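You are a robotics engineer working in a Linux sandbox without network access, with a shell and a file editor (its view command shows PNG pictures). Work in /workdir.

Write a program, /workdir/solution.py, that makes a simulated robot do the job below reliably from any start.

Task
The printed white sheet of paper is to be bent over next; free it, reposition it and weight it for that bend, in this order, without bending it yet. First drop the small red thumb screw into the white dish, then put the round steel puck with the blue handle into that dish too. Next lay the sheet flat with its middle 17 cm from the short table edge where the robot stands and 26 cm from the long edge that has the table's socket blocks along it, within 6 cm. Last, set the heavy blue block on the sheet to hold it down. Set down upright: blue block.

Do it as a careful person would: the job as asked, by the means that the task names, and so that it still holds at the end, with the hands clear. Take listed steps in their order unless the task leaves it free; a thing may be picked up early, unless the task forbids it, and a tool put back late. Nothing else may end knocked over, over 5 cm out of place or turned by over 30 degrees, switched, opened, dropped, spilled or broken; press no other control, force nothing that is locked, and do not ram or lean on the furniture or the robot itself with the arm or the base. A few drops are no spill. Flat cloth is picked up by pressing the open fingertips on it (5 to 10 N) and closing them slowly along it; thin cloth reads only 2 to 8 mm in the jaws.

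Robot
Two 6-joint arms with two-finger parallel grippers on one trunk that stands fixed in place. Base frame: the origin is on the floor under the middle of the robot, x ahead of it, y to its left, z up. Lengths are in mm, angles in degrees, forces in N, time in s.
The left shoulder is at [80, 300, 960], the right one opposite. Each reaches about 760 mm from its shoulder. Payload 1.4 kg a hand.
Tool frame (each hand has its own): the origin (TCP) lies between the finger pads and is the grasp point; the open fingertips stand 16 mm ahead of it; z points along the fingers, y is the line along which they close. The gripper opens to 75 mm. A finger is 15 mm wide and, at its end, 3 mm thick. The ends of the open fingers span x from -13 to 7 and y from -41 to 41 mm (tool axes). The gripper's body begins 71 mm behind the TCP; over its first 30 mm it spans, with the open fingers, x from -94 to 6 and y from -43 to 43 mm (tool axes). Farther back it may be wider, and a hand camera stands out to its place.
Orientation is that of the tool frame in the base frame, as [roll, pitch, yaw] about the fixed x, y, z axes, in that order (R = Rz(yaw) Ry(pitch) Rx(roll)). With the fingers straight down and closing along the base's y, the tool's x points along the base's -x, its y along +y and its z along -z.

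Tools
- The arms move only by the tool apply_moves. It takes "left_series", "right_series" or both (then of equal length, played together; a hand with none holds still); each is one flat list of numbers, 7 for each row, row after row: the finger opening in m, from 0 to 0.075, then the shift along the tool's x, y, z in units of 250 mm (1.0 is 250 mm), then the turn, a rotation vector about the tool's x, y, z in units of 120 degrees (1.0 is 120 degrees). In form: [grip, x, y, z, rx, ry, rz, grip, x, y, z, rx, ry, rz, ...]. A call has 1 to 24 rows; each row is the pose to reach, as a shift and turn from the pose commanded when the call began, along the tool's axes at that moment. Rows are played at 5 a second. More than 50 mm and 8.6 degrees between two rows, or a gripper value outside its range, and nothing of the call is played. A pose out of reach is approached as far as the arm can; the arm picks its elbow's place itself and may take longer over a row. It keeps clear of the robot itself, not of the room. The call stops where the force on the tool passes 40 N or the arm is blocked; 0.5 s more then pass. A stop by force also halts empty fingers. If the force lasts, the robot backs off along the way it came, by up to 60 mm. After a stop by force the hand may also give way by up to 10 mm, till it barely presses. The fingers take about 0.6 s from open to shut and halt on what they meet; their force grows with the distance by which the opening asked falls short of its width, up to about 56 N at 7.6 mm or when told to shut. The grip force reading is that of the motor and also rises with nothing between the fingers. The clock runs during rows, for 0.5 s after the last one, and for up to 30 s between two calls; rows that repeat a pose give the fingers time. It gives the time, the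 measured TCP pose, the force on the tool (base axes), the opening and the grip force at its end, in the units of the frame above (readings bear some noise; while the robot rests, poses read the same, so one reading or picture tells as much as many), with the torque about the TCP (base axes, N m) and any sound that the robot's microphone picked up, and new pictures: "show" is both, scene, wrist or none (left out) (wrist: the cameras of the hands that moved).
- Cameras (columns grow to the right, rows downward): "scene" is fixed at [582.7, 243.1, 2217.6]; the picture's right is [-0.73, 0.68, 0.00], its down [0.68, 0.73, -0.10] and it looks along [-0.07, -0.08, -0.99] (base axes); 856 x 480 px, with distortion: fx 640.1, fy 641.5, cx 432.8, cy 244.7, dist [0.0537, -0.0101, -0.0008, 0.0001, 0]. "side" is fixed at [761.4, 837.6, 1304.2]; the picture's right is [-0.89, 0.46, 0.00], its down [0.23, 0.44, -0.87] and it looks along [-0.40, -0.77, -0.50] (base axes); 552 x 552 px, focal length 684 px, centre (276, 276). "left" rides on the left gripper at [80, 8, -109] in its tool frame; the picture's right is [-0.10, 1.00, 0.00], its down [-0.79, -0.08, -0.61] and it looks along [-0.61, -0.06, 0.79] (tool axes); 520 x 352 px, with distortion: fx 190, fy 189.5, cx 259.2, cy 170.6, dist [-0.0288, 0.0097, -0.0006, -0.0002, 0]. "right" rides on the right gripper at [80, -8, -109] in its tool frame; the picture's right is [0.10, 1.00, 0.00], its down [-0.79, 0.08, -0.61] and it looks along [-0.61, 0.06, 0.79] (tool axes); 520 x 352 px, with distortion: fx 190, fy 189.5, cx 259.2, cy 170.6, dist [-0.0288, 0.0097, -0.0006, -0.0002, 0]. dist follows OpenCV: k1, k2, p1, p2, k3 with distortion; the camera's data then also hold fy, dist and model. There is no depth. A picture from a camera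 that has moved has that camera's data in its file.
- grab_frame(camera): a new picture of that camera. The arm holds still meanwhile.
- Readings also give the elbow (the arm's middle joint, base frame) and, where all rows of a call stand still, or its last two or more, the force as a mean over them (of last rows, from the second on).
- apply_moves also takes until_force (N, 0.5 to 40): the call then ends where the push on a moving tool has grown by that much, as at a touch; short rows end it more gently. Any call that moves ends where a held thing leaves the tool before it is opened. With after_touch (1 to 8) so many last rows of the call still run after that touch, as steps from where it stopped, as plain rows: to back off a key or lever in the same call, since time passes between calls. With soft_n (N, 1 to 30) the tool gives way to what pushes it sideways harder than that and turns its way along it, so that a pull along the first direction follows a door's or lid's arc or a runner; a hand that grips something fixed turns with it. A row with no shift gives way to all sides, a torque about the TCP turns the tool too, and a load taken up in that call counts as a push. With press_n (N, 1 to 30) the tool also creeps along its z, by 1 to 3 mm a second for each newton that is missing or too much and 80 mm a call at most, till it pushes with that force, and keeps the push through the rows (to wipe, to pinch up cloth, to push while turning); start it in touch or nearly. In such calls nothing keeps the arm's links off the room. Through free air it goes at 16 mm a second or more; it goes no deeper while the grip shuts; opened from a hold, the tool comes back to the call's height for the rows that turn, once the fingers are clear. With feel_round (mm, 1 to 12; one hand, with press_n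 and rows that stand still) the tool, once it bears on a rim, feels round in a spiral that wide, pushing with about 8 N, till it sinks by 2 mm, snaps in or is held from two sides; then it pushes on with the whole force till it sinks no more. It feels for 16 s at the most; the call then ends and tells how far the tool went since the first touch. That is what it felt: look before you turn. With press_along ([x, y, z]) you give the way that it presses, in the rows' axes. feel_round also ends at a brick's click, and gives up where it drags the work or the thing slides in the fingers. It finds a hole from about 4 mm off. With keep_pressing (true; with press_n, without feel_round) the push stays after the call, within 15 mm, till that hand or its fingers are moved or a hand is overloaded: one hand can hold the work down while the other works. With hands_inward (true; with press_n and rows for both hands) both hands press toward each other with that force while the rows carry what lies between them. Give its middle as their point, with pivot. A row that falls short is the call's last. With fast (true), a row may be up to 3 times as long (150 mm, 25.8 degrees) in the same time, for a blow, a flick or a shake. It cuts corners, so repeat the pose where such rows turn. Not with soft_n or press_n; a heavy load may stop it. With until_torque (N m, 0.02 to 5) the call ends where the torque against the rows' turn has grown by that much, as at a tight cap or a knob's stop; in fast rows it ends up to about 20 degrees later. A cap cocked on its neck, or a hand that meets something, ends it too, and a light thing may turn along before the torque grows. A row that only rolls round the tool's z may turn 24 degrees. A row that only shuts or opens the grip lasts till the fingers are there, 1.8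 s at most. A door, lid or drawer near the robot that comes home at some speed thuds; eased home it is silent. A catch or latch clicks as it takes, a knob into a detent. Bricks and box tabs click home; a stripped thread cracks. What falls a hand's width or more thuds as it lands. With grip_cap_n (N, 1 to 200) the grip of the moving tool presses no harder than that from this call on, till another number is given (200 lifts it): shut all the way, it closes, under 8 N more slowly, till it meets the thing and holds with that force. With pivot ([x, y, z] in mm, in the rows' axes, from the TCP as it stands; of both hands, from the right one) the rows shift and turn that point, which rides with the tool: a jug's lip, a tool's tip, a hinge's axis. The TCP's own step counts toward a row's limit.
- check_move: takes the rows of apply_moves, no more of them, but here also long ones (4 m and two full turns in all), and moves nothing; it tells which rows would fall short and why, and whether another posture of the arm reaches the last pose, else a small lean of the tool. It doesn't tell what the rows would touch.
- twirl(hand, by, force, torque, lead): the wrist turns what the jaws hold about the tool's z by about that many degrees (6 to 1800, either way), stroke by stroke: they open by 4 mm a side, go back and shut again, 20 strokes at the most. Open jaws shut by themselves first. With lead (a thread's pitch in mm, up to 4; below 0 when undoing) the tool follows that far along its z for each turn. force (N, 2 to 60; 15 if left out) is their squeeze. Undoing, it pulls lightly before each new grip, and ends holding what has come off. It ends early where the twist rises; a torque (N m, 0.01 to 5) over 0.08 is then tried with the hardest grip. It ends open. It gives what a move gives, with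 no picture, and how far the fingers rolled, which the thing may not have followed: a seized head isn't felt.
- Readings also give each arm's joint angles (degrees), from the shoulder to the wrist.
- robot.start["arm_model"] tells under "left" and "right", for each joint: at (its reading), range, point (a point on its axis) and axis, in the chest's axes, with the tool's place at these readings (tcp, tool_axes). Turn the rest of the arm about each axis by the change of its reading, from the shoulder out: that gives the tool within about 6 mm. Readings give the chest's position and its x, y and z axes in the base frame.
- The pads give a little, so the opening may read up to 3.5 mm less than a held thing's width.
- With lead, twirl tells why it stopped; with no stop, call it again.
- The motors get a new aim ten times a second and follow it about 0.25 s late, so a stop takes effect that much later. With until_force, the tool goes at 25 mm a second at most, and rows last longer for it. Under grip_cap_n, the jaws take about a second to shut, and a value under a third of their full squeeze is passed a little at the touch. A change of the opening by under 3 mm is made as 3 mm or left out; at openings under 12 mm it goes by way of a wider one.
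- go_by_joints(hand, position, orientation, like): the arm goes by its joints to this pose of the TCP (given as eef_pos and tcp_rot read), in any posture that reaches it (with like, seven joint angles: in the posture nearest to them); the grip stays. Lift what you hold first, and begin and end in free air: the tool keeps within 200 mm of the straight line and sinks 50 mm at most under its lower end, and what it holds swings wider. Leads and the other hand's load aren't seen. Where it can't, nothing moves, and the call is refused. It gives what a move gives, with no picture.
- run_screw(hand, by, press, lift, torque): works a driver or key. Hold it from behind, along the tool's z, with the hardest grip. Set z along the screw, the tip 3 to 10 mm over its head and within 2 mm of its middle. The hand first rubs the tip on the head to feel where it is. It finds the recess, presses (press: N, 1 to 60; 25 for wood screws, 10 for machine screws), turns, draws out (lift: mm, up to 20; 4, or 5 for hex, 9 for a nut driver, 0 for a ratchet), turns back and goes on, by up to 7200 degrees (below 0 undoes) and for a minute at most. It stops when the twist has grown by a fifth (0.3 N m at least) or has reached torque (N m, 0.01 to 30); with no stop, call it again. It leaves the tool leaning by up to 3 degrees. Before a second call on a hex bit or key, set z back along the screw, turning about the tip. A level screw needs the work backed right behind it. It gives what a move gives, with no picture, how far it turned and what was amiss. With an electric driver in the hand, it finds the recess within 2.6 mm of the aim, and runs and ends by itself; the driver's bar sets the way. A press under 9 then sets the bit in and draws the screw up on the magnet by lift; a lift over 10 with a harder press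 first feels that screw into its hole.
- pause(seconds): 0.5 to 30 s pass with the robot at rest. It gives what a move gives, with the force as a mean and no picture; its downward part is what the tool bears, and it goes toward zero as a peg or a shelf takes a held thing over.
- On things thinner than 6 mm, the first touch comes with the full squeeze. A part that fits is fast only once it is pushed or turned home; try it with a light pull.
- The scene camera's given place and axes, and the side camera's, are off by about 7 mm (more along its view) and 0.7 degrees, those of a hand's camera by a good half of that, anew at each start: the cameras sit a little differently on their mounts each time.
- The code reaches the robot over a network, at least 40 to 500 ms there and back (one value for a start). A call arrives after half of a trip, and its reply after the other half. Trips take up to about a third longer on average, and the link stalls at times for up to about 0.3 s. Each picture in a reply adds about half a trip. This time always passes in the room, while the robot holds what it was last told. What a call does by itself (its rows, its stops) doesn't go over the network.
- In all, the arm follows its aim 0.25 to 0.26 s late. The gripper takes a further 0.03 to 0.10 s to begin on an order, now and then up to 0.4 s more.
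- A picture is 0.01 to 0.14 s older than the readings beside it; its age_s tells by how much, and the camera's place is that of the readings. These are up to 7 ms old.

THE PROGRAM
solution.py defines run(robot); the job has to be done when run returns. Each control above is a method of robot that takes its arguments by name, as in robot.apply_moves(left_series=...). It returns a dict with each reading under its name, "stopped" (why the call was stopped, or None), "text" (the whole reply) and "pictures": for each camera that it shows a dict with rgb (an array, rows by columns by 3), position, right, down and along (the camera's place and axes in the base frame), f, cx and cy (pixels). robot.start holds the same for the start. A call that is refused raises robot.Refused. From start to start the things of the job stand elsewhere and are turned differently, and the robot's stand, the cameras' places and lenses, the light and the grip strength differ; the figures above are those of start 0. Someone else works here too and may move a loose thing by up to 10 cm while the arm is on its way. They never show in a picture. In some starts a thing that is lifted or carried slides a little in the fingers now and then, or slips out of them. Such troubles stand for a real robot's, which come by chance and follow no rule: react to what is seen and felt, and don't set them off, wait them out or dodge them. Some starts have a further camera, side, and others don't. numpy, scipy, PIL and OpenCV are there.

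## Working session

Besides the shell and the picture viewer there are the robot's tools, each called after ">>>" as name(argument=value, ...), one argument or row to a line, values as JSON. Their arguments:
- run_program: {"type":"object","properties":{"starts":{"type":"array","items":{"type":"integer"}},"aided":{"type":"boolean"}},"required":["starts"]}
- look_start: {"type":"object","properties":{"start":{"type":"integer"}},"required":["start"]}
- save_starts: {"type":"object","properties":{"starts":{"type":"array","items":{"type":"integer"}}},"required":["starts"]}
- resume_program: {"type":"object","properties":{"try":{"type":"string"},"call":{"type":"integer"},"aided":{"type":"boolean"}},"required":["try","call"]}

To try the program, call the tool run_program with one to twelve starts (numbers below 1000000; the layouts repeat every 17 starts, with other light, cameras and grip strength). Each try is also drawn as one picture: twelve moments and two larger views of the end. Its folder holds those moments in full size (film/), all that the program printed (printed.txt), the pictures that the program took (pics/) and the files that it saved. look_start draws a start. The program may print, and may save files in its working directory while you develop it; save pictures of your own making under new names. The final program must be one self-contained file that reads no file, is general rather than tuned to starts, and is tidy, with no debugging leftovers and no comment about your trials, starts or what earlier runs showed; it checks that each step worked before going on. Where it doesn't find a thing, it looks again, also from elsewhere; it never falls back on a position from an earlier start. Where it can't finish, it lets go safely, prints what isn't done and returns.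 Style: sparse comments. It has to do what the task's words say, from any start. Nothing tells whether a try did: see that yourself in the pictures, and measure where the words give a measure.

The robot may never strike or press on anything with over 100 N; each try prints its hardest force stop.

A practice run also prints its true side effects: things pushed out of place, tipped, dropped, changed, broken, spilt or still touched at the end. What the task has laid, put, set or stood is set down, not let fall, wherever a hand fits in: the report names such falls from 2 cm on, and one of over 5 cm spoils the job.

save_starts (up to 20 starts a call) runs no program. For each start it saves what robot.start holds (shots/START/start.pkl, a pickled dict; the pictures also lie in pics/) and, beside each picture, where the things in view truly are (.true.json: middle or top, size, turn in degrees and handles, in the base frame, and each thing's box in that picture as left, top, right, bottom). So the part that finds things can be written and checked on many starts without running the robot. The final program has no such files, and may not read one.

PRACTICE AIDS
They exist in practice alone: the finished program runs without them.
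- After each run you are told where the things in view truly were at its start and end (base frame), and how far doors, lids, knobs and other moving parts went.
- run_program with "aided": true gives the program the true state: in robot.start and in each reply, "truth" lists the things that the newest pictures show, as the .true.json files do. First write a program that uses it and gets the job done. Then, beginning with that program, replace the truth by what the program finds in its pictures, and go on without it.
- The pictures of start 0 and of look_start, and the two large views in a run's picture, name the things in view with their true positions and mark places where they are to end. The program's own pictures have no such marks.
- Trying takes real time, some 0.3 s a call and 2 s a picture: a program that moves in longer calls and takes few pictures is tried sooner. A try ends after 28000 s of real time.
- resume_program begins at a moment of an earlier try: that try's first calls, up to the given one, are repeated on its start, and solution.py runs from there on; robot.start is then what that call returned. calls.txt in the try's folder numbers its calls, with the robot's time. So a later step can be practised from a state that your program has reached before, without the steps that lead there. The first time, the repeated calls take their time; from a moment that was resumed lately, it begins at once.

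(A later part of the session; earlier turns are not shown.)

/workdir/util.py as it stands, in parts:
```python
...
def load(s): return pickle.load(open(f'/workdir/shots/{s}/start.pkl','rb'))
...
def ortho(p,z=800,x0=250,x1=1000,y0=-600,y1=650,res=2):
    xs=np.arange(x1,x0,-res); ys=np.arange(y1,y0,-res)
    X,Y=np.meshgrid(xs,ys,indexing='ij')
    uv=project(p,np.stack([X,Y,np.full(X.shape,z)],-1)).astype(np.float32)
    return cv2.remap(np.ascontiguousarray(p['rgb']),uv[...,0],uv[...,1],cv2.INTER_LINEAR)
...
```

View /workdir/view/o.png

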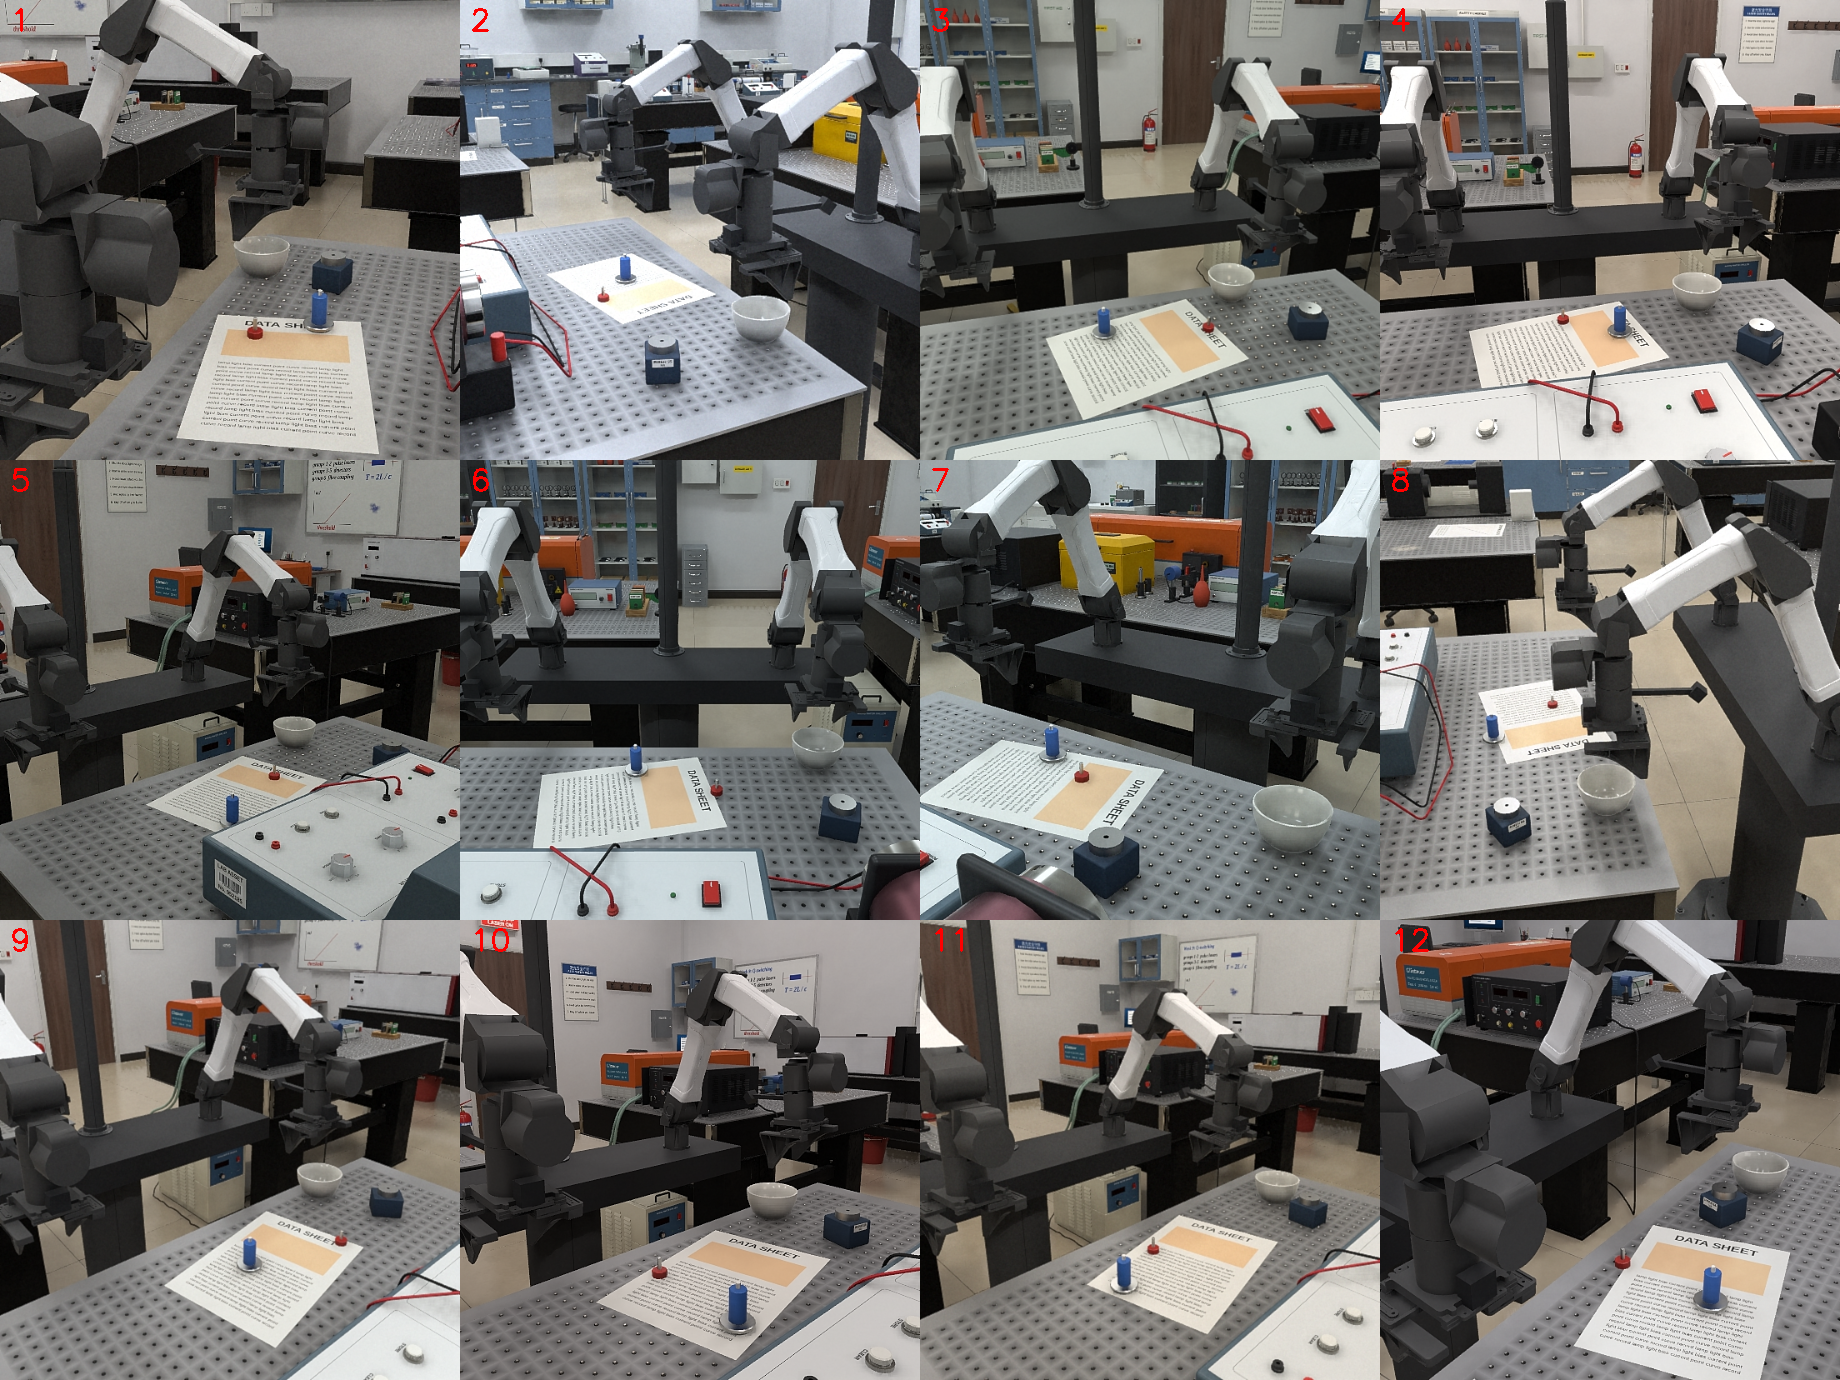

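```bash
cd /workdir; python3 -c "
from util import *
ims=[]
for s in range(20):
    d=load(s)
    for c in ['left','right']:
        p=d['pictures'][c]
        from scipy.spatial.transform import Rotation as Ro
        R=Ro.from_euler('xyz',d[c+'_tcp_rot'],degrees=True).as_matrix()
        if c=='left' or s<3: print(s,c,p['rgb'].shape,p['f'],p['cx'],p['cy'],p['dist'],np.round(R.T@(p['position']-d[c+'_eef_pos']),1),np.round(R.T@p['along'],3),np.round(R.T@p['right'],3))
        im=cv2.resize(p['rgb'][:,:,::-1],(520,352))
        cv2.putText(im,str(s),(10,30),0,1,(0,0,255),2); ims.append(im)
ims=ims[2:]
cv2.imwrite('view/o.png',np.vstack([np.hstack(ims[i:i+3]) for i in range(0,12,3)]))
"
```

```text
0 left (352, 520, 3) 190.0 259.2 170.6 [-0.0288  0.0097 -0.0006 -0.0002  0.    ] [  79.1    7.8 -110.7] [-0.61  -0.059  0.79 ] [-0.096  0.995 -0.   ]
0 right (352, 520, 3) 190.0 259.2 170.6 [-0.0288  0.0097 -0.0006 -0.0002  0.    ] [  79.9   -7.7 -108.7] [-0.61   0.059  0.79 ] [0.097 0.995 0.001]
1 left (352, 520, 3) 190.0 259.2 170.6 [-0.0288  0.0097 -0.0006 -0.0002  0.    ] [  79.3    7.5 -110.5] [-0.61  -0.059  0.79 ] [-0.097  0.995  0.   ]
1 right (352, 520, 3) 190.0 259.2 170.6 [-0.0288  0.0097 -0.0006 -0.0002  0.    ] [  80.1   -7.9 -109.1] [-0.609  0.059  0.791] [0.097 0.995 0.   ]
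2 left (352, 520, 3) 190.0 259.2 170.6 [-0.0288  0.0097 -0.0006 -0.0002  0.    ] [  79.     7.6 -110.7] [-0.609 -0.059  0.791] [-0.097  0.995 -0.   ]
2 right (352, 520, 3) 190.0 259.2 170.6 [-0.0288  0.0097 -0.0006 -0.0002  0.    ] [  80.3   -8.  -109.2] [-0.61  0.06  0.79] [0.099 0.995 0.   ]
3 left (352, 520, 3) 190.0 259.2 170.6 [-0.0288  0.0097 -0.0006 -0.0002  0.    ] [  79.2    7.4 -110.8] [-0.61  -0.059  0.79 ] [-0.099  0.995 -0.002]
4 left (352, 520, 3) 190.0 259.2 170.6 [-0.0288  0.0097 -0.0006 -0.0002  0.    ] [  78.8    7.6 -110.5] [-0.609 -0.06   0.791] [-0.098  0.995 -0.001]
5 left (352, 520, 3) 190.0 259.2 170.6 [-0.0288  0.0097 -0.0006 -0.0002  0.    ] [  79.2    7.8 -110.5] [-0.609 -0.058  0.791] [-0.097  0.995 -0.001]
6 left (352, 520, 3) 190.0 259.2 170.6 [-0.0288  0.0097 -0.0006 -0.0002  0.    ] [  78.8    7.8 -110.6] [-0.609 -0.058  0.791] [-0.096  0.995 -0.001]
7 left (352, 520, 3) 190.0 259.2 170.6 [-0.0288  0.0097 -0.0006 -0.0002  0.    ] [  79.4    7.7 -110.6] [-0.61 -0.06  0.79] [-0.096  0.995  0.   ]
8 left (352, 520, 3) 190.0 259.2 170.6 [-0.0288  0.0097 -0.0006 -0.0002  0.    ] [  79.1    7.8 -111. ] [-0.609 -0.059  0.791] [-0.097  0.995 -0.   ]
9 left (352, 520, 3) 190.0 259.2 170.6 [-0.0288  0.0097 -0.0006 -0.0002  0.    ] [  79.1    7.7 -110.9] [-0.61  -0.059  0.791] [-0.096  0.995 -0.   ]
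10 left (352, 520, 3) 190.0 259.2 170.6 [-0.0288  0.0097 -0.0006 -0.0002  0.    ] [  79.2    7.5 -110.6] [-0.609 -0.058  0.791] [-0.097  0.995 -0.001]
11 left (352, 520, 3) 190.0 259.2 170.6 [-0.0288  0.0097 -0.0006 -0.0002  0.    ] [  79.1    7.9 -110.8] [-0.608 -0.059  0.792] [-0.098  0.995 -0.001]
12 left (352, 520, 3) 190.0 259.2 170.6 [-0.0288  0.0097 -0.0006 -0.0002  0.    ] [  79.2    7.9 -110.5] [-0.608 -0.061  0.792] [-0.099  0.995  0.   ]
13 left (352, 520, 3) 190.0 259.2 170.6 [-0.0288  0.0097 -0.0006 -0.0002  0.    ] [  79.1    7.8 -110.4] [-0.609 -0.061  0.791] [-0.098  0.995  0.001]
14 left (352, 520, 3) 190.0 259.2 170.6 [-0.0288  0.0097 -0.0006 -0.0002  0.    ] [  79.1    7.8 -110.5] [-0.608 -0.059  0.792] [-0.096  0.995  0.   ]
15 left (352, 520, 3) 190.0 259.2 170.6 [-0.0288  0.0097 -0.0006 -0.0002  0.    ] [  79.2    7.8 -110.9] [-0.61  -0.059  0.791] [-0.097  0.995 -0.   ]
16 left (352, 520, 3) 190.0 259.2 170.6 [-0.0288  0.0097 -0.0006 -0.0002  0.    ] [  79.2    7.9 -110.9] [-0.609 -0.058  0.791] [-0.098  0.995 -0.002]
17 left (352, 520, 3) 190.0 259.2 170.6 [-0.0288  0.0097 -0.0006 -0.0002  0.    ] [  79.1    7.6 -110.9] [-0.609 -0.059  0.791] [-0.097  0.995 -0.   ]
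18 left (352, 520, 3) 190.0 259.2 170.6 [-0.0288  0.0097 -0.0006 -0.0002  0.    ] [  79.     7.7 -110.7] [-0.608 -0.062  0.791] [-0.098  0.995  0.002]
19 left (352, 520, 3) 190.0 259.2 170.6 [-0.0288  0.0097 -0.0006 -0.0002  0.    ] [  79.2    7.6 -110.7] [-0.608 -0.06   0.792] [-0.098  0.995  0.001]
```

View /workdir/view/o.png

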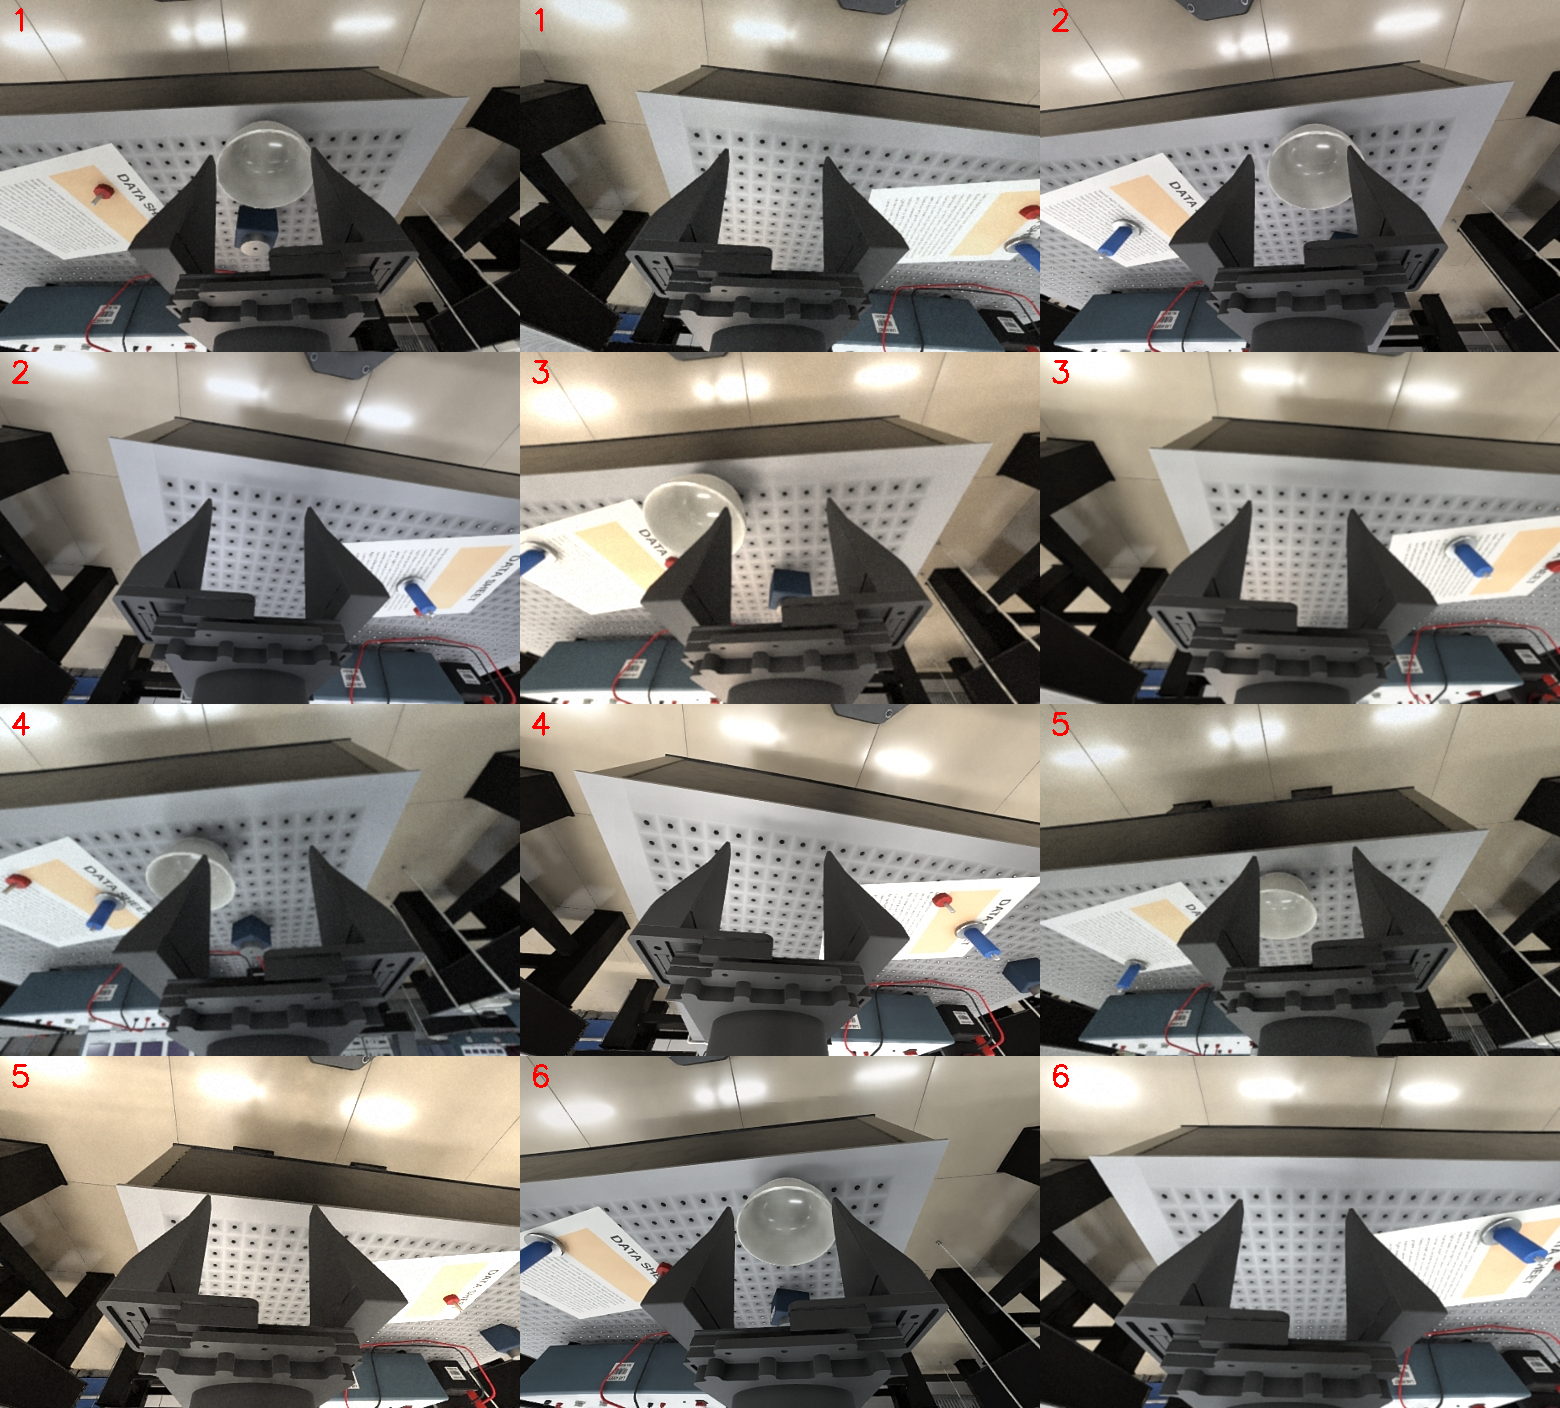

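```bash
cd /workdir; cat > t1.py <<'E'
from util import *
for s in range(20):
    p=load(s)['pictures']['scene']
    im=ortho(p,x0=400,x1=760,y0=-400,y1=450,res=1).astype(np.float32).mean(2)
    g=np.log(im+10); g=cv2.GaussianBlur(g,(0,0),8)-cv2.GaussianBlur(g,(0,0),2); g=np.clip(g,-.2,.3)
    F=np.abs(np.fft.fft2(g,(4096,4096)))
    f=np.fft.fftfreq(4096)
    a=np.roll(F[100:250],10,1)[:,:21]; i,j=np.unravel_index(a.argmax(),a.shape); px=1/f[100+i]
    a=np.roll(F[:,100:250],10,0)[:21]; i2,j2=np.unravel_index(a.argmax(),a.shape); py=1/f[100+j2]
    print(s,round(px,2),round(py,2),j-10,i2-10)
E
python3 t1.py
python3 -c "
from util import *
d=load(4)['pictures']['right']['rgb'][30:260,40:400,::-1]
e=load(1)['pictures']['left']['rgb'][60:290,60:420,::-1]
cv2.imwrite('view/o.png',cv2.resize(np.vstack([d,e]),None,fx=3,fy=3,interpolation=cv2.INTER_CUBIC))"
```

```text
0 25.13 25.13 -1 1
1 24.82 24.67 0 1
2 25.13 24.98 2 -1
3 25.28 25.13 -1 1
4 25.44 25.28 -1 1
5 25.13 24.82 1 0
6 25.6 25.6 0 -1
7 24.98 24.82 -1 0
8 24.82 24.82 -1 0
9 24.98 24.98 1 0
10 24.98 24.98 1 0
11 24.67 24.67 3 -2
12 24.98 24.82 1 0
13 24.82 24.82 -2 2
14 25.28 25.28 0 0
15 25.28 25.28 0 0
16 25.13 25.13 -1 1
17 25.13 24.98 2 -2
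18 25.28 25.13 1 -1
19 25.13 24.98 0 1
```

View /workdir/view/o.png

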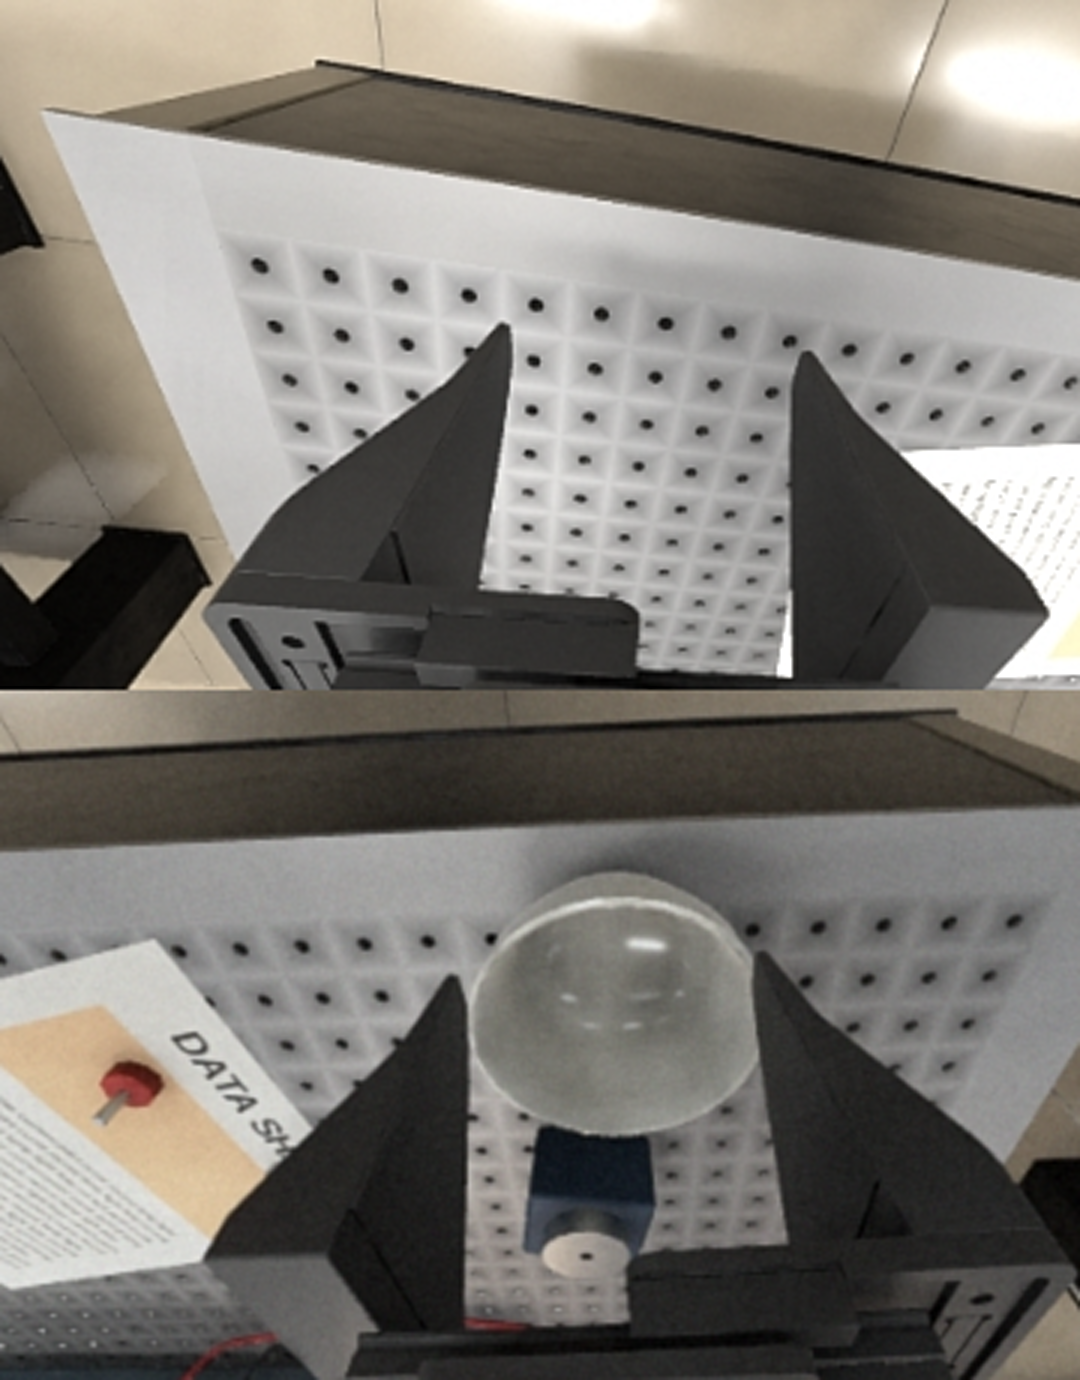

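```bash
cd /workdir; cat > vis.py <<'E'
import cv2
import numpy as np
from scipy import ndimage
from scipy.optimize import least_squares
from scipy.spatial.transform import Rotation as Rot

TABLE_Z = 800.0
PITCH = 25.0

def rotvec(v):
    return Rot.from_rotvec(v).as_matrix()

class View:
    """A picture with its lens and the pose of its camera."""

    def __init__(self, pic):
        self.rgb = np.ascontiguousarray(pic["rgb"][..., :3])
        self.pos = np.array(pic["position"], float)
        axes = np.array([pic["right"], pic["down"], pic["along"]], float).T
        self.axes = Rot.from_matrix(axes).as_matrix()
        self.f = np.array([pic["f"], pic.get("fy", pic["f"])], float)
        self.c = np.array([pic["cx"], pic["cy"]], float)
        self.dist = np.array(pic.get("dist", np.zeros(5)), float)

    def lens(self, q):
        z = np.maximum(q[..., 2], 1.0)
        x, y = np.clip(q[..., 0] / z, -3, 3), np.clip(q[..., 1] / z, -3, 3)
        k1, k2, p1, p2, k3 = self.dist
        r2 = np.minimum(x * x + y * y, 3.5)
        k = 1 + r2 * (k1 + r2 * (k2 + r2 * k3))
        xd = x * k + 2 * p1 * x * y + p2 * (r2 + 2 * x * x)
        yd = y * k + p1 * (r2 + 2 * y * y) + 2 * p2 * x * y
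        return np.stack([xd, yd], -1) * self.f + self.c

    def project(self, points):
        return self.lens((np.asarray(points, float) - self.pos) @ self.axes)

    def own_rays(self, uv):
        K = np.array([[self.f[0], 0, self.c[0]], [0, self.f[1], self.c[1]], [0, 0, 1]])
        xy = cv2.undistortPoints(np.asarray(uv, float).reshape(-1, 1, 2), K, self.dist)[:, 0]
        return np.c_[xy, np.ones(len(xy))]

    def on_plane(self, uv, z=TABLE_Z):
        rays = self.own_rays(uv) @ self.axes.T
        return self.pos + rays * ((z - self.pos[2]) / np.minimum(rays[:, 2:], -1e-3))


def find_holes(view, sigma):
    grey = np.log(view.rgb.astype(np.float32).mean(2) + 12)
    best = np.zeros_like(grey)
    for s in sigma:
        g = cv2.GaussianBlur(grey, (0, 0), s)
        xx = cv2.Sobel(g, -1, 2, 0, ksize=3) / 4
        yy = cv2.Sobel(g, -1, 0, 2, ksize=3) / 4
        xy = cv2.Sobel(g, -1, 1, 1, ksize=3) / 4
        best += s * s * ((xx + yy) / 2 - np.hypot((xx - yy) / 2, xy) * 1.15) / len(sigma)
    peak = (best == ndimage.maximum_filter(best, 5)) & (best > 0.02)
    peak[:2] = peak[-2:] = False
    peak[:, :2] = peak[:, -2:] = False
    v, u = np.nonzero(peak)
    def shift(a, b, c):
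        return 0.5 * (a - c) / np.minimum(a - 2 * b + c, -1e-9)
    du = shift(best[v, u - 1], best[v, u], best[v, u + 1])
    dv = shift(best[v - 1, u], best[v, u], best[v + 1, u])
    return np.c_[u + du, v + dv], best[v, u]


def fit_lattice(view, span, step, reach, sigma=(1.2, 2.0)):
    uv, strength = find_holes(view, sigma)
    P = view.on_plane(uv)
    keep = (np.linalg.norm(P - view.pos, axis=1) < reach) & (P[:, 0] > 330) & (P[:, 0] < 900) & (np.abs(P[:, 1]) < 600)
    uv, strength, P = uv[keep], strength[keep], P[keep]
    if len(uv) < 12:
        return None
    rays = view.own_rays(uv) @ view.axes.T
    h = view.pos[2] - TABLE_Z
    seed = np.argsort(-strength)[:70]
    w = np.minimum(strength[seed], 0.12)
    tilts = np.radians(np.arange(-span, span + 0.01, step))
    warp = (np.exp(np.arange(-0.12, 0.121, 0.015))[:, None] * np.exp(1j * np.radians(np.arange(-span, span+.01, 1.0)))).ravel()
    found = []
    for a in tilts:
        for b in tilts:
            r = rays[seed] @ rotvec([a, b, 0]).T
            z = (r[:, 0] + 1j * r[:, 1]) * h / np.maximum(-r[:, 2], 1e-3)
            ph = (warp[:, None] * z * (2 * np.pi / PITCH)).astype(np.complex64)
            sx = np.cos(ph.real) @ w + 1j * (np.sin(ph.real) @ w)
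            sy = np.cos(ph.imag) @ w + 1j * (np.sin(ph.imag) @ w)
            score = np.abs(sx) * np.abs(sy)
            k = score.argmax()
            found.append((score[k], a, b, warp[k], np.angle([sx[k], sy[k]])))
    found.sort(key=lambda t: -t[0])
    best = None
    for _, a, b, wp, phase in found[:3]:
        turn = Rot.from_matrix(rotvec([0, 0, np.angle(wp)]) @ rotvec([a, b, 0])).as_rotvec()
        x = np.r_[turn, -phase * PITCH / (2 * np.pi), h * abs(wp)]
        for tol, pool in ((5, seed), (4, slice(None)), (3, slice(None)), (2.5, slice(None))):
            r = rays[pool] @ rotvec(x[:3]).T
            xy = x[3:5] + r[:, :2] * x[5] / np.maximum(-r[:, 2:], 1e-3)
            node = np.round(xy / PITCH) * PITCH
            ok = np.linalg.norm(xy - node, axis=1) < tol
            if ok.sum() < 8:
                break
            N, U = np.c_[node[ok], np.zeros(ok.sum())], uv[pool][ok]
            fit = least_squares(lambda x: (view.lens((N - x[3:]) @ rotvec(x[:3]) @ view.axes) - U).ravel(), x, loss="cauchy", f_scale=0.4, x_scale=[.005] * 3 + [1] * 3)
            x = fit.x
        else:
            err = np.linalg.norm(fit.fun.reshape(-1, 2), axis=1)
            good = err < 0.7
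            if best is None or good.sum() > best["n"]:
                cov=np.linalg.pinv(fit.jac.T@fit.jac)*0.2**2
                best = dict(n=good.sum(), x=x, uv=U[good], nodes=N[good], all=uv, err=np.median(err), sd=np.sqrt(np.diag(cov)), coh=np.sqrt(found[0][0]) / w.sum())
    return best
E
cat > t2.py <<'E'
from util import *
from vis import *
import time
np.set_printoptions(precision=1,suppress=True,linewidth=200)
ims=[]
for s in range(20):
    d=load(s)
    for c in ['left','right']:
        v=View(d['pictures'][c]); t=time.time()
        b=fit_lattice(v,10,2,450)
        x=b['x']
        off=(x[3:5]-v.pos[:2])%25
        print(s,c,b['n'],len(b['all']),'%.2f %.2f'%(b['err'],b['coh']),'rot',np.degrees(x[:3]),'off',off,'dz %.1f'%(x[5]+800-v.pos[2]),b['sd'][3:],'%.2f'%(time.time()-t))
        im=v.rgb[:,:,::-1].copy()
        for u in b['all']: cv2.circle(im,tuple(np.round(u).astype(int)),3,(0,0,255))
        for u in b['uv']: cv2.circle(im,tuple(np.round(u).astype(int)),3,(0,255,0))
        ims.append(im)
cv2.imwrite('view/o.png',np.vstack([np.hstack(ims[i:i+3]) for i in range(6,12,3)]))
E
python3 t2.py
```

```text
0 left 90 155 0.20 0.86 rot [-0.5 -3.3 -5.4] off [20.  23.5] dz -5.4 [0.1 0.1 0.1] 0.08
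0 right 83 164 0.21 0.83 rot [ 0.7 -1.9  2.5] off [22.  15.5] dz -1.2 [0.1 0.2 0.1] 0.09
1 left 51 158 0.28 0.69 rot [ 0.3 -0.1  3.7] off [24.6 11.6] dz -2.0 [0.2 0.3 0.2] 0.13
1 right 84 177 0.19 0.83 rot [-1.8  0.8  0.4] off [ 0.9 23.4] dz 1.8 [0.1 0.2 0.2] 0.08
2 left 63 126 0.18 0.75 rot [-1.1  1.9 -1. ] off [ 2.6 24. ] dz 4.0 [0.1 0.2 0.2] 0.08
2 right 72 132 0.14 0.82 rot [-0.3  3.   2.5] off [ 5.6 16.8] dz 7.4 [0.2 0.2 0.2] 0.08
3 left 62 127 0.19 0.79 rot [-1.   0.6  1.9] off [ 2.  20.8] dz -2.0 [0.2 0.2 0.2] 0.07
3 right 83 128 0.21 0.78 rot [ 1.9 -0.4 -1.3] off [24.8 16.5] dz -2.7 [0.1 0.2 0.2] 0.07
4 left 75 188 0.20 0.72 rot [ 0.7 -6.6  1.6] off [19.2 16.3] dz -14.4 [0.1 0.2 0.2] 0.07
4 right 77 159 0.17 0.81 rot [1.  0.9 4.1] off [ 7.3 12.7] dz 6.5 [0.2 0.2 0.2] 0.07
5 left 45 159 0.23 0.63 rot [-0.3 -2.4  0.1] off [20.9 17. ] dz -1.4 [0.2 0.3 0.3] 0.07
5 right 67 138 0.19 0.80 rot [1.9 0.6 1.5] off [10.2 14.1] dz -2.3 [0.2 0.2 0.2] 0.07
6 left 57 129 0.20 0.76 rot [-0.6  0.5 -0.3] off [ 6.2 20. ] dz -3.1 [0.2 0.2 0.2] 0.07
6 right 81 143 0.18 0.85 rot [ 1.5  1.  -4.6] off [9.3 1.3] dz -6.4 [0.1 0.2 0.1] 0.07
7 left 57 140 0.23 0.71 rot [1.1 1.7 1.3] off [ 7.8 19.3] dz 1.3 [0.1 0.2 0.2] 0.09
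7 right 85 172 0.17 0.79 rot [-0.9 -1.1  0.1] off [ 1.1 22. ] dz 1.3 [0.1 0.2 0.1] 0.07
8 left 62 115 0.21 0.74 rot [-0.9  1.  -3.7] off [10.3  2.5] dz -3.0 [0.1 0.2 0.2] 0.07
8 right 84 153 0.16 0.85 rot [ 0.4 -0.8 -2.1] off [ 0.2 23.9] dz -6.1 [0.1 0.2 0.2] 0.08
9 left 42 103 0.26 0.65 rot [-0.3 -1.8 -5.2] off [2.2 0.8] dz -7.1 [0.2 0.3 0.2] 0.07
9 right 60 138 0.12 0.69 rot [-0.7 -0.7  0.5] off [ 1.3 20.7] dz 3.4 [0.2 0.3 0.3] 0.07
10 left 70 139 0.19 0.79 rot [ 2.1 -4.2 -1.2] off [20.4 13.8] dz -7.9 [0.2 0.3 0.2] 0.07
10 right 78 128 0.18 0.83 rot [0.2 4.  0. ] off [10.9 17.8] dz 5.2 [0.1 0.2 0.2] 0.07
11 left 42 124 0.18 0.66 rot [2.7 6.7 0.2] off [8.4 9.6] dz 17.2 [0.4 0.3 0.4] 0.07
11 right 65 141 0.13 0.76 rot [-0.9 -3.2  2.2] off [21.1 19. ] dz -3.9 [0.2 0.3 0.3] 0.07
12 left 65 141 0.19 0.78 rot [ 1.4 -0.7  2.8] off [ 0.3 13.2] dz 2.4 [0.1 0.2 0.2] 0.07
12 right 68 130 0.13 0.83 rot [ 1.6  3.8 -4.6] off [9.9 0.3] dz 8.7 [0.2 0.3 0.2] 0.07
13 left 52 128 0.18 0.71 rot [-0.8 -1.2  0.8] off [25.  21.9] dz -3.7 [0.2 0.2 0.2] 0.07
13 right 77 147 0.18 0.82 rot [ 0.9  0.9 -0.9] off [ 4.1 18.9] dz 2.3 [0.1 0.2 0.2] 0.07
14 left 53 115 0.22 0.70 rot [ 2.4  2.4 -4.1] off [ 6.4 23.1] dz 5.3 [0.2 0.2 0.2] 0.07
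14 right 80 150 0.23 0.80 rot [-0.5  1.1  0.6] off [ 3.  14.7] dz -0.8 [0.1 0.2 0.2] 0.08
15 left 59 111 0.20 0.79 rot [ 0.1  2.8 -0.8] off [12.2 18.5] dz 0.1 [0.2 0.2 0.2] 0.07
15 right 83 135 0.20 0.84 rot [-0.4 -1.3 -4.2] off [ 1.7 21.5] dz -7.0 [0.1 0.2 0.1] 0.07
16 left 65 112 0.18 0.80 rot [ 0.   0.2 -1.4] off [ 0.2 20.3] dz 1.3 [0.2 0.2 0.2] 0.07
16 right 85 131 0.20 0.82 rot [ 0.8 -0.9  2.2] off [24.  14.9] dz 1.5 [0.1 0.2 0.2] 0.07
17 left 88 135 0.13 0.81 rot [-0.9 -3.5 -5.7] off [18.   5.7] dz -0.3 [0.1 0.1 0.1] 0.07
17 right 88 140 0.16 0.78 rot [ 1.1 -1.5  2.3] off [23.1 19.7] dz -0.9 [0.1 0.2 0.2] 0.07
18 left 45 157 0.26 0.65 rot [ 0.3 -0.2  3.4] off [ 2.6 16.5] dz -2.6 [0.2 0.3 0.2] 0.12
18 right 79 131 0.21 0.83 rot [-1.8  0.5  0.5] off [ 7.2 23.1] dz -2.3 [0.1 0.2 0.2] 0.08
19 left 69 120 0.22 0.75 rot [-1.1  1.7 -0.6] off [24.8 24.8] dz 5.7 [0.2 0.2 0.2] 0.08
19 right 75 122 0.15 0.82 rot [-0.1  2.2  2.5] off [ 8.7 19.4] dz 1.8 [0.1 0.2 0.2] 0.08
```

View /workdir/view/o.png

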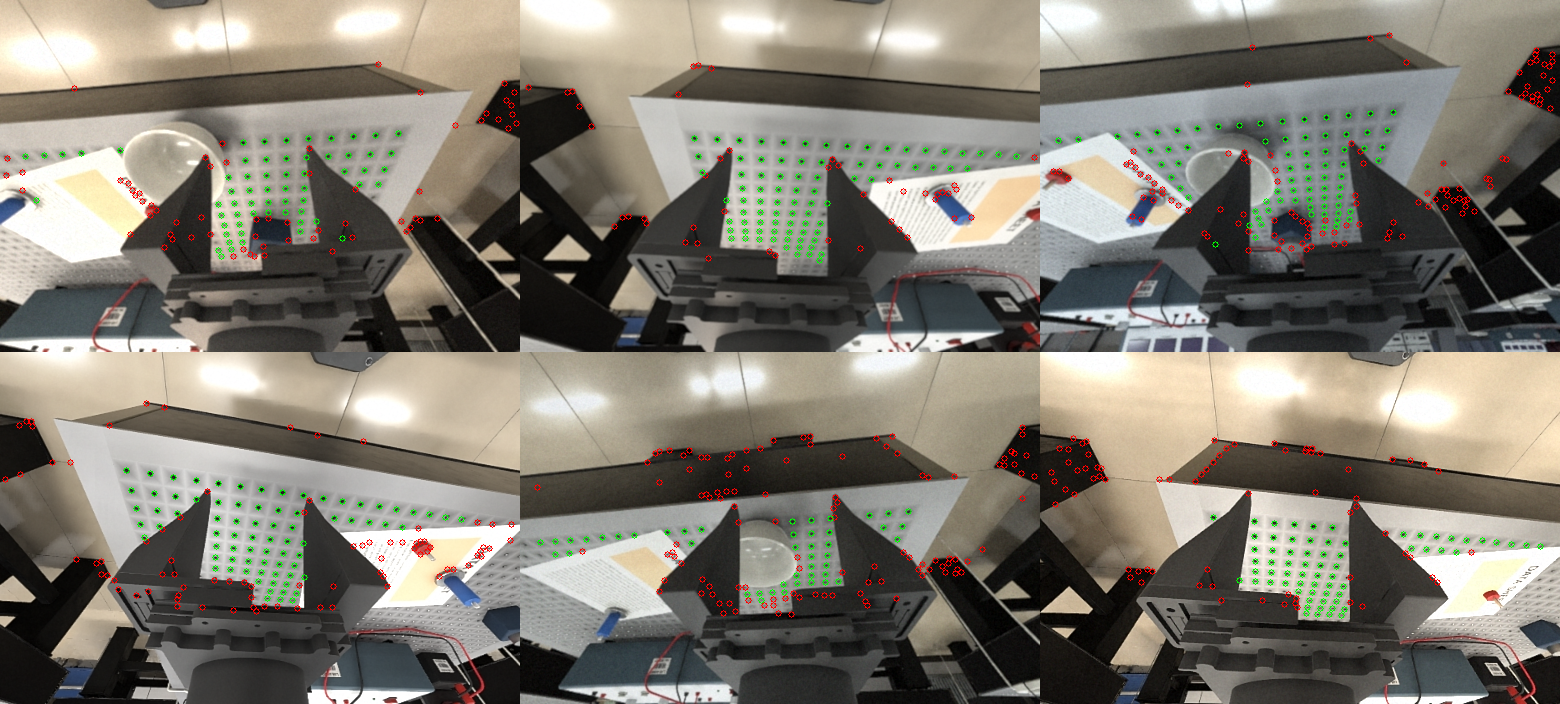

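>>> save_starts(
  starts=[20,21,22,23,24,25,26,27,28,29,30,31,32,33,34,35,36,37,38,39],
)

```text
shots/20: start.pkl, pics/000_scene.true.json, pics/000_right.true.json, pics/000_left.true.json, pics/000_side.true.json
shots/21: start.pkl, pics/000_scene.true.json, pics/000_right.true.json, pics/000_left.true.json, pics/000_side.true.json
shots/22: start.pkl, pics/000_scene.true.json, pics/000_right.true.json, pics/000_left.true.json, pics/000_side.true.json
shots/23: start.pkl, pics/000_scene.true.json, pics/000_right.true.json, pics/000_left.true.json, pics/000_side.true.json
shots/24: start.pkl, pics/000_scene.true.json, pics/000_right.true.json, pics/000_left.true.json, pics/000_side.true.json
shots/25: start.pkl, pics/000_scene.true.json, pics/000_right.true.json, pics/000_left.true.json, pics/000_side.true.json
shots/26: start.pkl, pics/000_scene.true.json, pics/000_right.true.json, pics/000_left.true.json, pics/000_side.true.json
shots/27: start.pkl, pics/000_scene.true.json, pics/000_right.true.json, pics/000_left.true.json, pics/000_side.true.json
shots/28: start.pkl, pics/000_scene.true.json, pics/000_right.true.json, pics/000_left.true.json, pics/000_side.true.json
shots/29: start.pkl, pics/000_scene.true.json, pics/000_right.true.json, pics/000_left.true.json, pics/000_side.true.json
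shots/30: start.pkl, pics/000_scene.true.json, pics/000_right.true.json, pics/000_left.true.json, pics/000_side.true.json
shots/31: start.pkl, pics/000_scene.true.json, pics/000_right.true.json, pics/000_left.true.json, pics/000_side.true.json
shots/32: start.pkl, pics/000_scene.true.json, pics/000_right.true.json, pics/000_left.true.json, pics/000_side.true.json
shots/33: start.pkl, pics/000_scene.true.json, pics/000_right.true.json, pics/000_left.true.json, pics/000_side.true.json
shots/34: start.pkl, pics/000_scene.true.json, pics/000_right.true.json, pics/000_left.true.json, pics/000_side.true.json
shots/35: start.pkl, pics/000_scene.true.json, pics/000_right.true.json, pics/000_left.true.json, pics/000_side.true.json
shots/36: start.pkl, pics/000_scene.true.json, pics/000_right.true.json, pics/000_left.true.json, pics/000_side.true.json
shots/37: start.pkl, pics/000_scene.true.json, pics/000_right.true.json, pics/000_left.true.json, pics/000_side.true.json
shots/38: start.pkl, pics/000_scene.true.json, pics/000_right.true.json, pics/000_left.true.json, pics/000_side.true.json
shots/39: start.pkl, pics/000_scene.true.json, pics/000_right.true.json, pics/000_left.true.json, pics/000_side.true.json
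```

>>> save_starts(
  starts=[40,41,42,43,44,45,46,47,48,49,50,51,52,53,54,55,56,57,58,59],
)

```text
shots/40: start.pkl, pics/000_scene.true.json, pics/000_right.true.json, pics/000_left.true.json, pics/000_side.true.json
shots/41: start.pkl, pics/000_scene.true.json, pics/000_right.true.json, pics/000_left.true.json, pics/000_side.true.json
shots/42: start.pkl, pics/000_scene.true.json, pics/000_right.true.json, pics/000_left.true.json, pics/000_side.true.json
shots/43: start.pkl, pics/000_scene.true.json, pics/000_right.true.json, pics/000_left.true.json, pics/000_side.true.json
shots/44: start.pkl, pics/000_scene.true.json, pics/000_right.true.json, pics/000_left.true.json, pics/000_side.true.json
shots/45: start.pkl, pics/000_scene.true.json, pics/000_right.true.json, pics/000_left.true.json, pics/000_side.true.json
shots/46: start.pkl, pics/000_scene.true.json, pics/000_right.true.json, pics/000_left.true.json, pics/000_side.true.json
shots/47: start.pkl, pics/000_scene.true.json, pics/000_right.true.json, pics/000_left.true.json, pics/000_side.true.json
shots/48: start.pkl, pics/000_scene.true.json, pics/000_right.true.json, pics/000_left.true.json, pics/000_side.true.json
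shots/49: start.pkl, pics/000_scene.true.json, pics/000_right.true.json, pics/000_left.true.json, pics/000_side.true.json
shots/50: start.pkl, pics/000_scene.true.json, pics/000_right.true.json, pics/000_left.true.json, pics/000_side.true.json
shots/51: start.pkl, pics/000_scene.true.json, pics/000_right.true.json, pics/000_left.true.json, pics/000_side.true.json
shots/52: start.pkl, pics/000_scene.true.json, pics/000_right.true.json, pics/000_left.true.json, pics/000_side.true.json
shots/53: start.pkl, pics/000_scene.true.json, pics/000_right.true.json, pics/000_left.true.json, pics/000_side.true.json
shots/54: start.pkl, pics/000_scene.true.json, pics/000_right.true.json, pics/000_left.true.json, pics/000_side.true.json
shots/55: start.pkl, pics/000_scene.true.json, pics/000_right.true.json, pics/000_left.true.json, pics/000_side.true.json
shots/56: start.pkl, pics/000_scene.true.json, pics/000_right.true.json, pics/000_left.true.json, pics/000_side.true.json
shots/57: start.pkl, pics/000_scene.true.json, pics/000_right.true.json, pics/000_left.true.json, pics/000_side.true.json
shots/58: start.pkl, pics/000_scene.true.json, pics/000_right.true.json, pics/000_left.true.json, pics/000_side.true.json
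shots/59: start.pkl, pics/000_scene.true.json, pics/000_right.true.json, pics/000_left.true.json, pics/000_side.true.json
```

>>> save_starts(
  starts=[60,61,62,63,64,65,66,67,68,69,70,71,72,73,74,75,76,77,78,79],
)

```text
shots/60: start.pkl, pics/000_scene.true.json, pics/000_right.true.json, pics/000_left.true.json, pics/000_side.true.json
shots/61: start.pkl, pics/000_scene.true.json, pics/000_right.true.json, pics/000_left.true.json, pics/000_side.true.json
shots/62: start.pkl, pics/000_scene.true.json, pics/000_right.true.json, pics/000_left.true.json, pics/000_side.true.json
shots/63: start.pkl, pics/000_scene.true.json, pics/000_right.true.json, pics/000_left.true.json, pics/000_side.true.json
shots/64: start.pkl, pics/000_scene.true.json, pics/000_right.true.json, pics/000_left.true.json, pics/000_side.true.json
shots/65: start.pkl, pics/000_scene.true.json, pics/000_right.true.json, pics/000_left.true.json, pics/000_side.true.json
shots/66: start.pkl, pics/000_scene.true.json, pics/000_right.true.json, pics/000_left.true.json, pics/000_side.true.json
shots/67: start.pkl, pics/000_scene.true.json, pics/000_right.true.json, pics/000_left.true.json, pics/000_side.true.json
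shots/68: start.pkl, pics/000_scene.true.json, pics/000_right.true.json, pics/000_left.true.json, pics/000_side.true.json
shots/69: start.pkl, pics/000_scene.true.json, pics/000_right.true.json, pics/000_left.true.json, pics/000_side.true.json
shots/70: start.pkl, pics/000_scene.true.json, pics/000_right.true.json, pics/000_left.true.json, pics/000_side.true.json
shots/71: start.pkl, pics/000_scene.true.json, pics/000_right.true.json, pics/000_left.true.json, pics/000_side.true.json
shots/72: start.pkl, pics/000_scene.true.json, pics/000_right.true.json, pics/000_left.true.json, pics/000_side.true.json
shots/73: start.pkl, pics/000_scene.true.json, pics/000_right.true.json, pics/000_left.true.json, pics/000_side.true.json
shots/74: start.pkl, pics/000_scene.true.json, pics/000_right.true.json, pics/000_left.true.json, pics/000_side.true.json
shots/75: start.pkl, pics/000_scene.true.json, pics/000_right.true.json, pics/000_left.true.json, pics/000_side.true.json
shots/76: start.pkl, pics/000_scene.true.json, pics/000_right.true.json, pics/000_left.true.json, pics/000_side.true.json
shots/77: start.pkl, pics/000_scene.true.json, pics/000_right.true.json, pics/000_left.true.json, pics/000_side.true.json
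shots/78: start.pkl, pics/000_scene.true.json, pics/000_right.true.json, pics/000_left.true.json, pics/000_side.true.json
shots/79: start.pkl, pics/000_scene.true.json, pics/000_right.true.json, pics/000_left.true.json, pics/000_side.true.json
```

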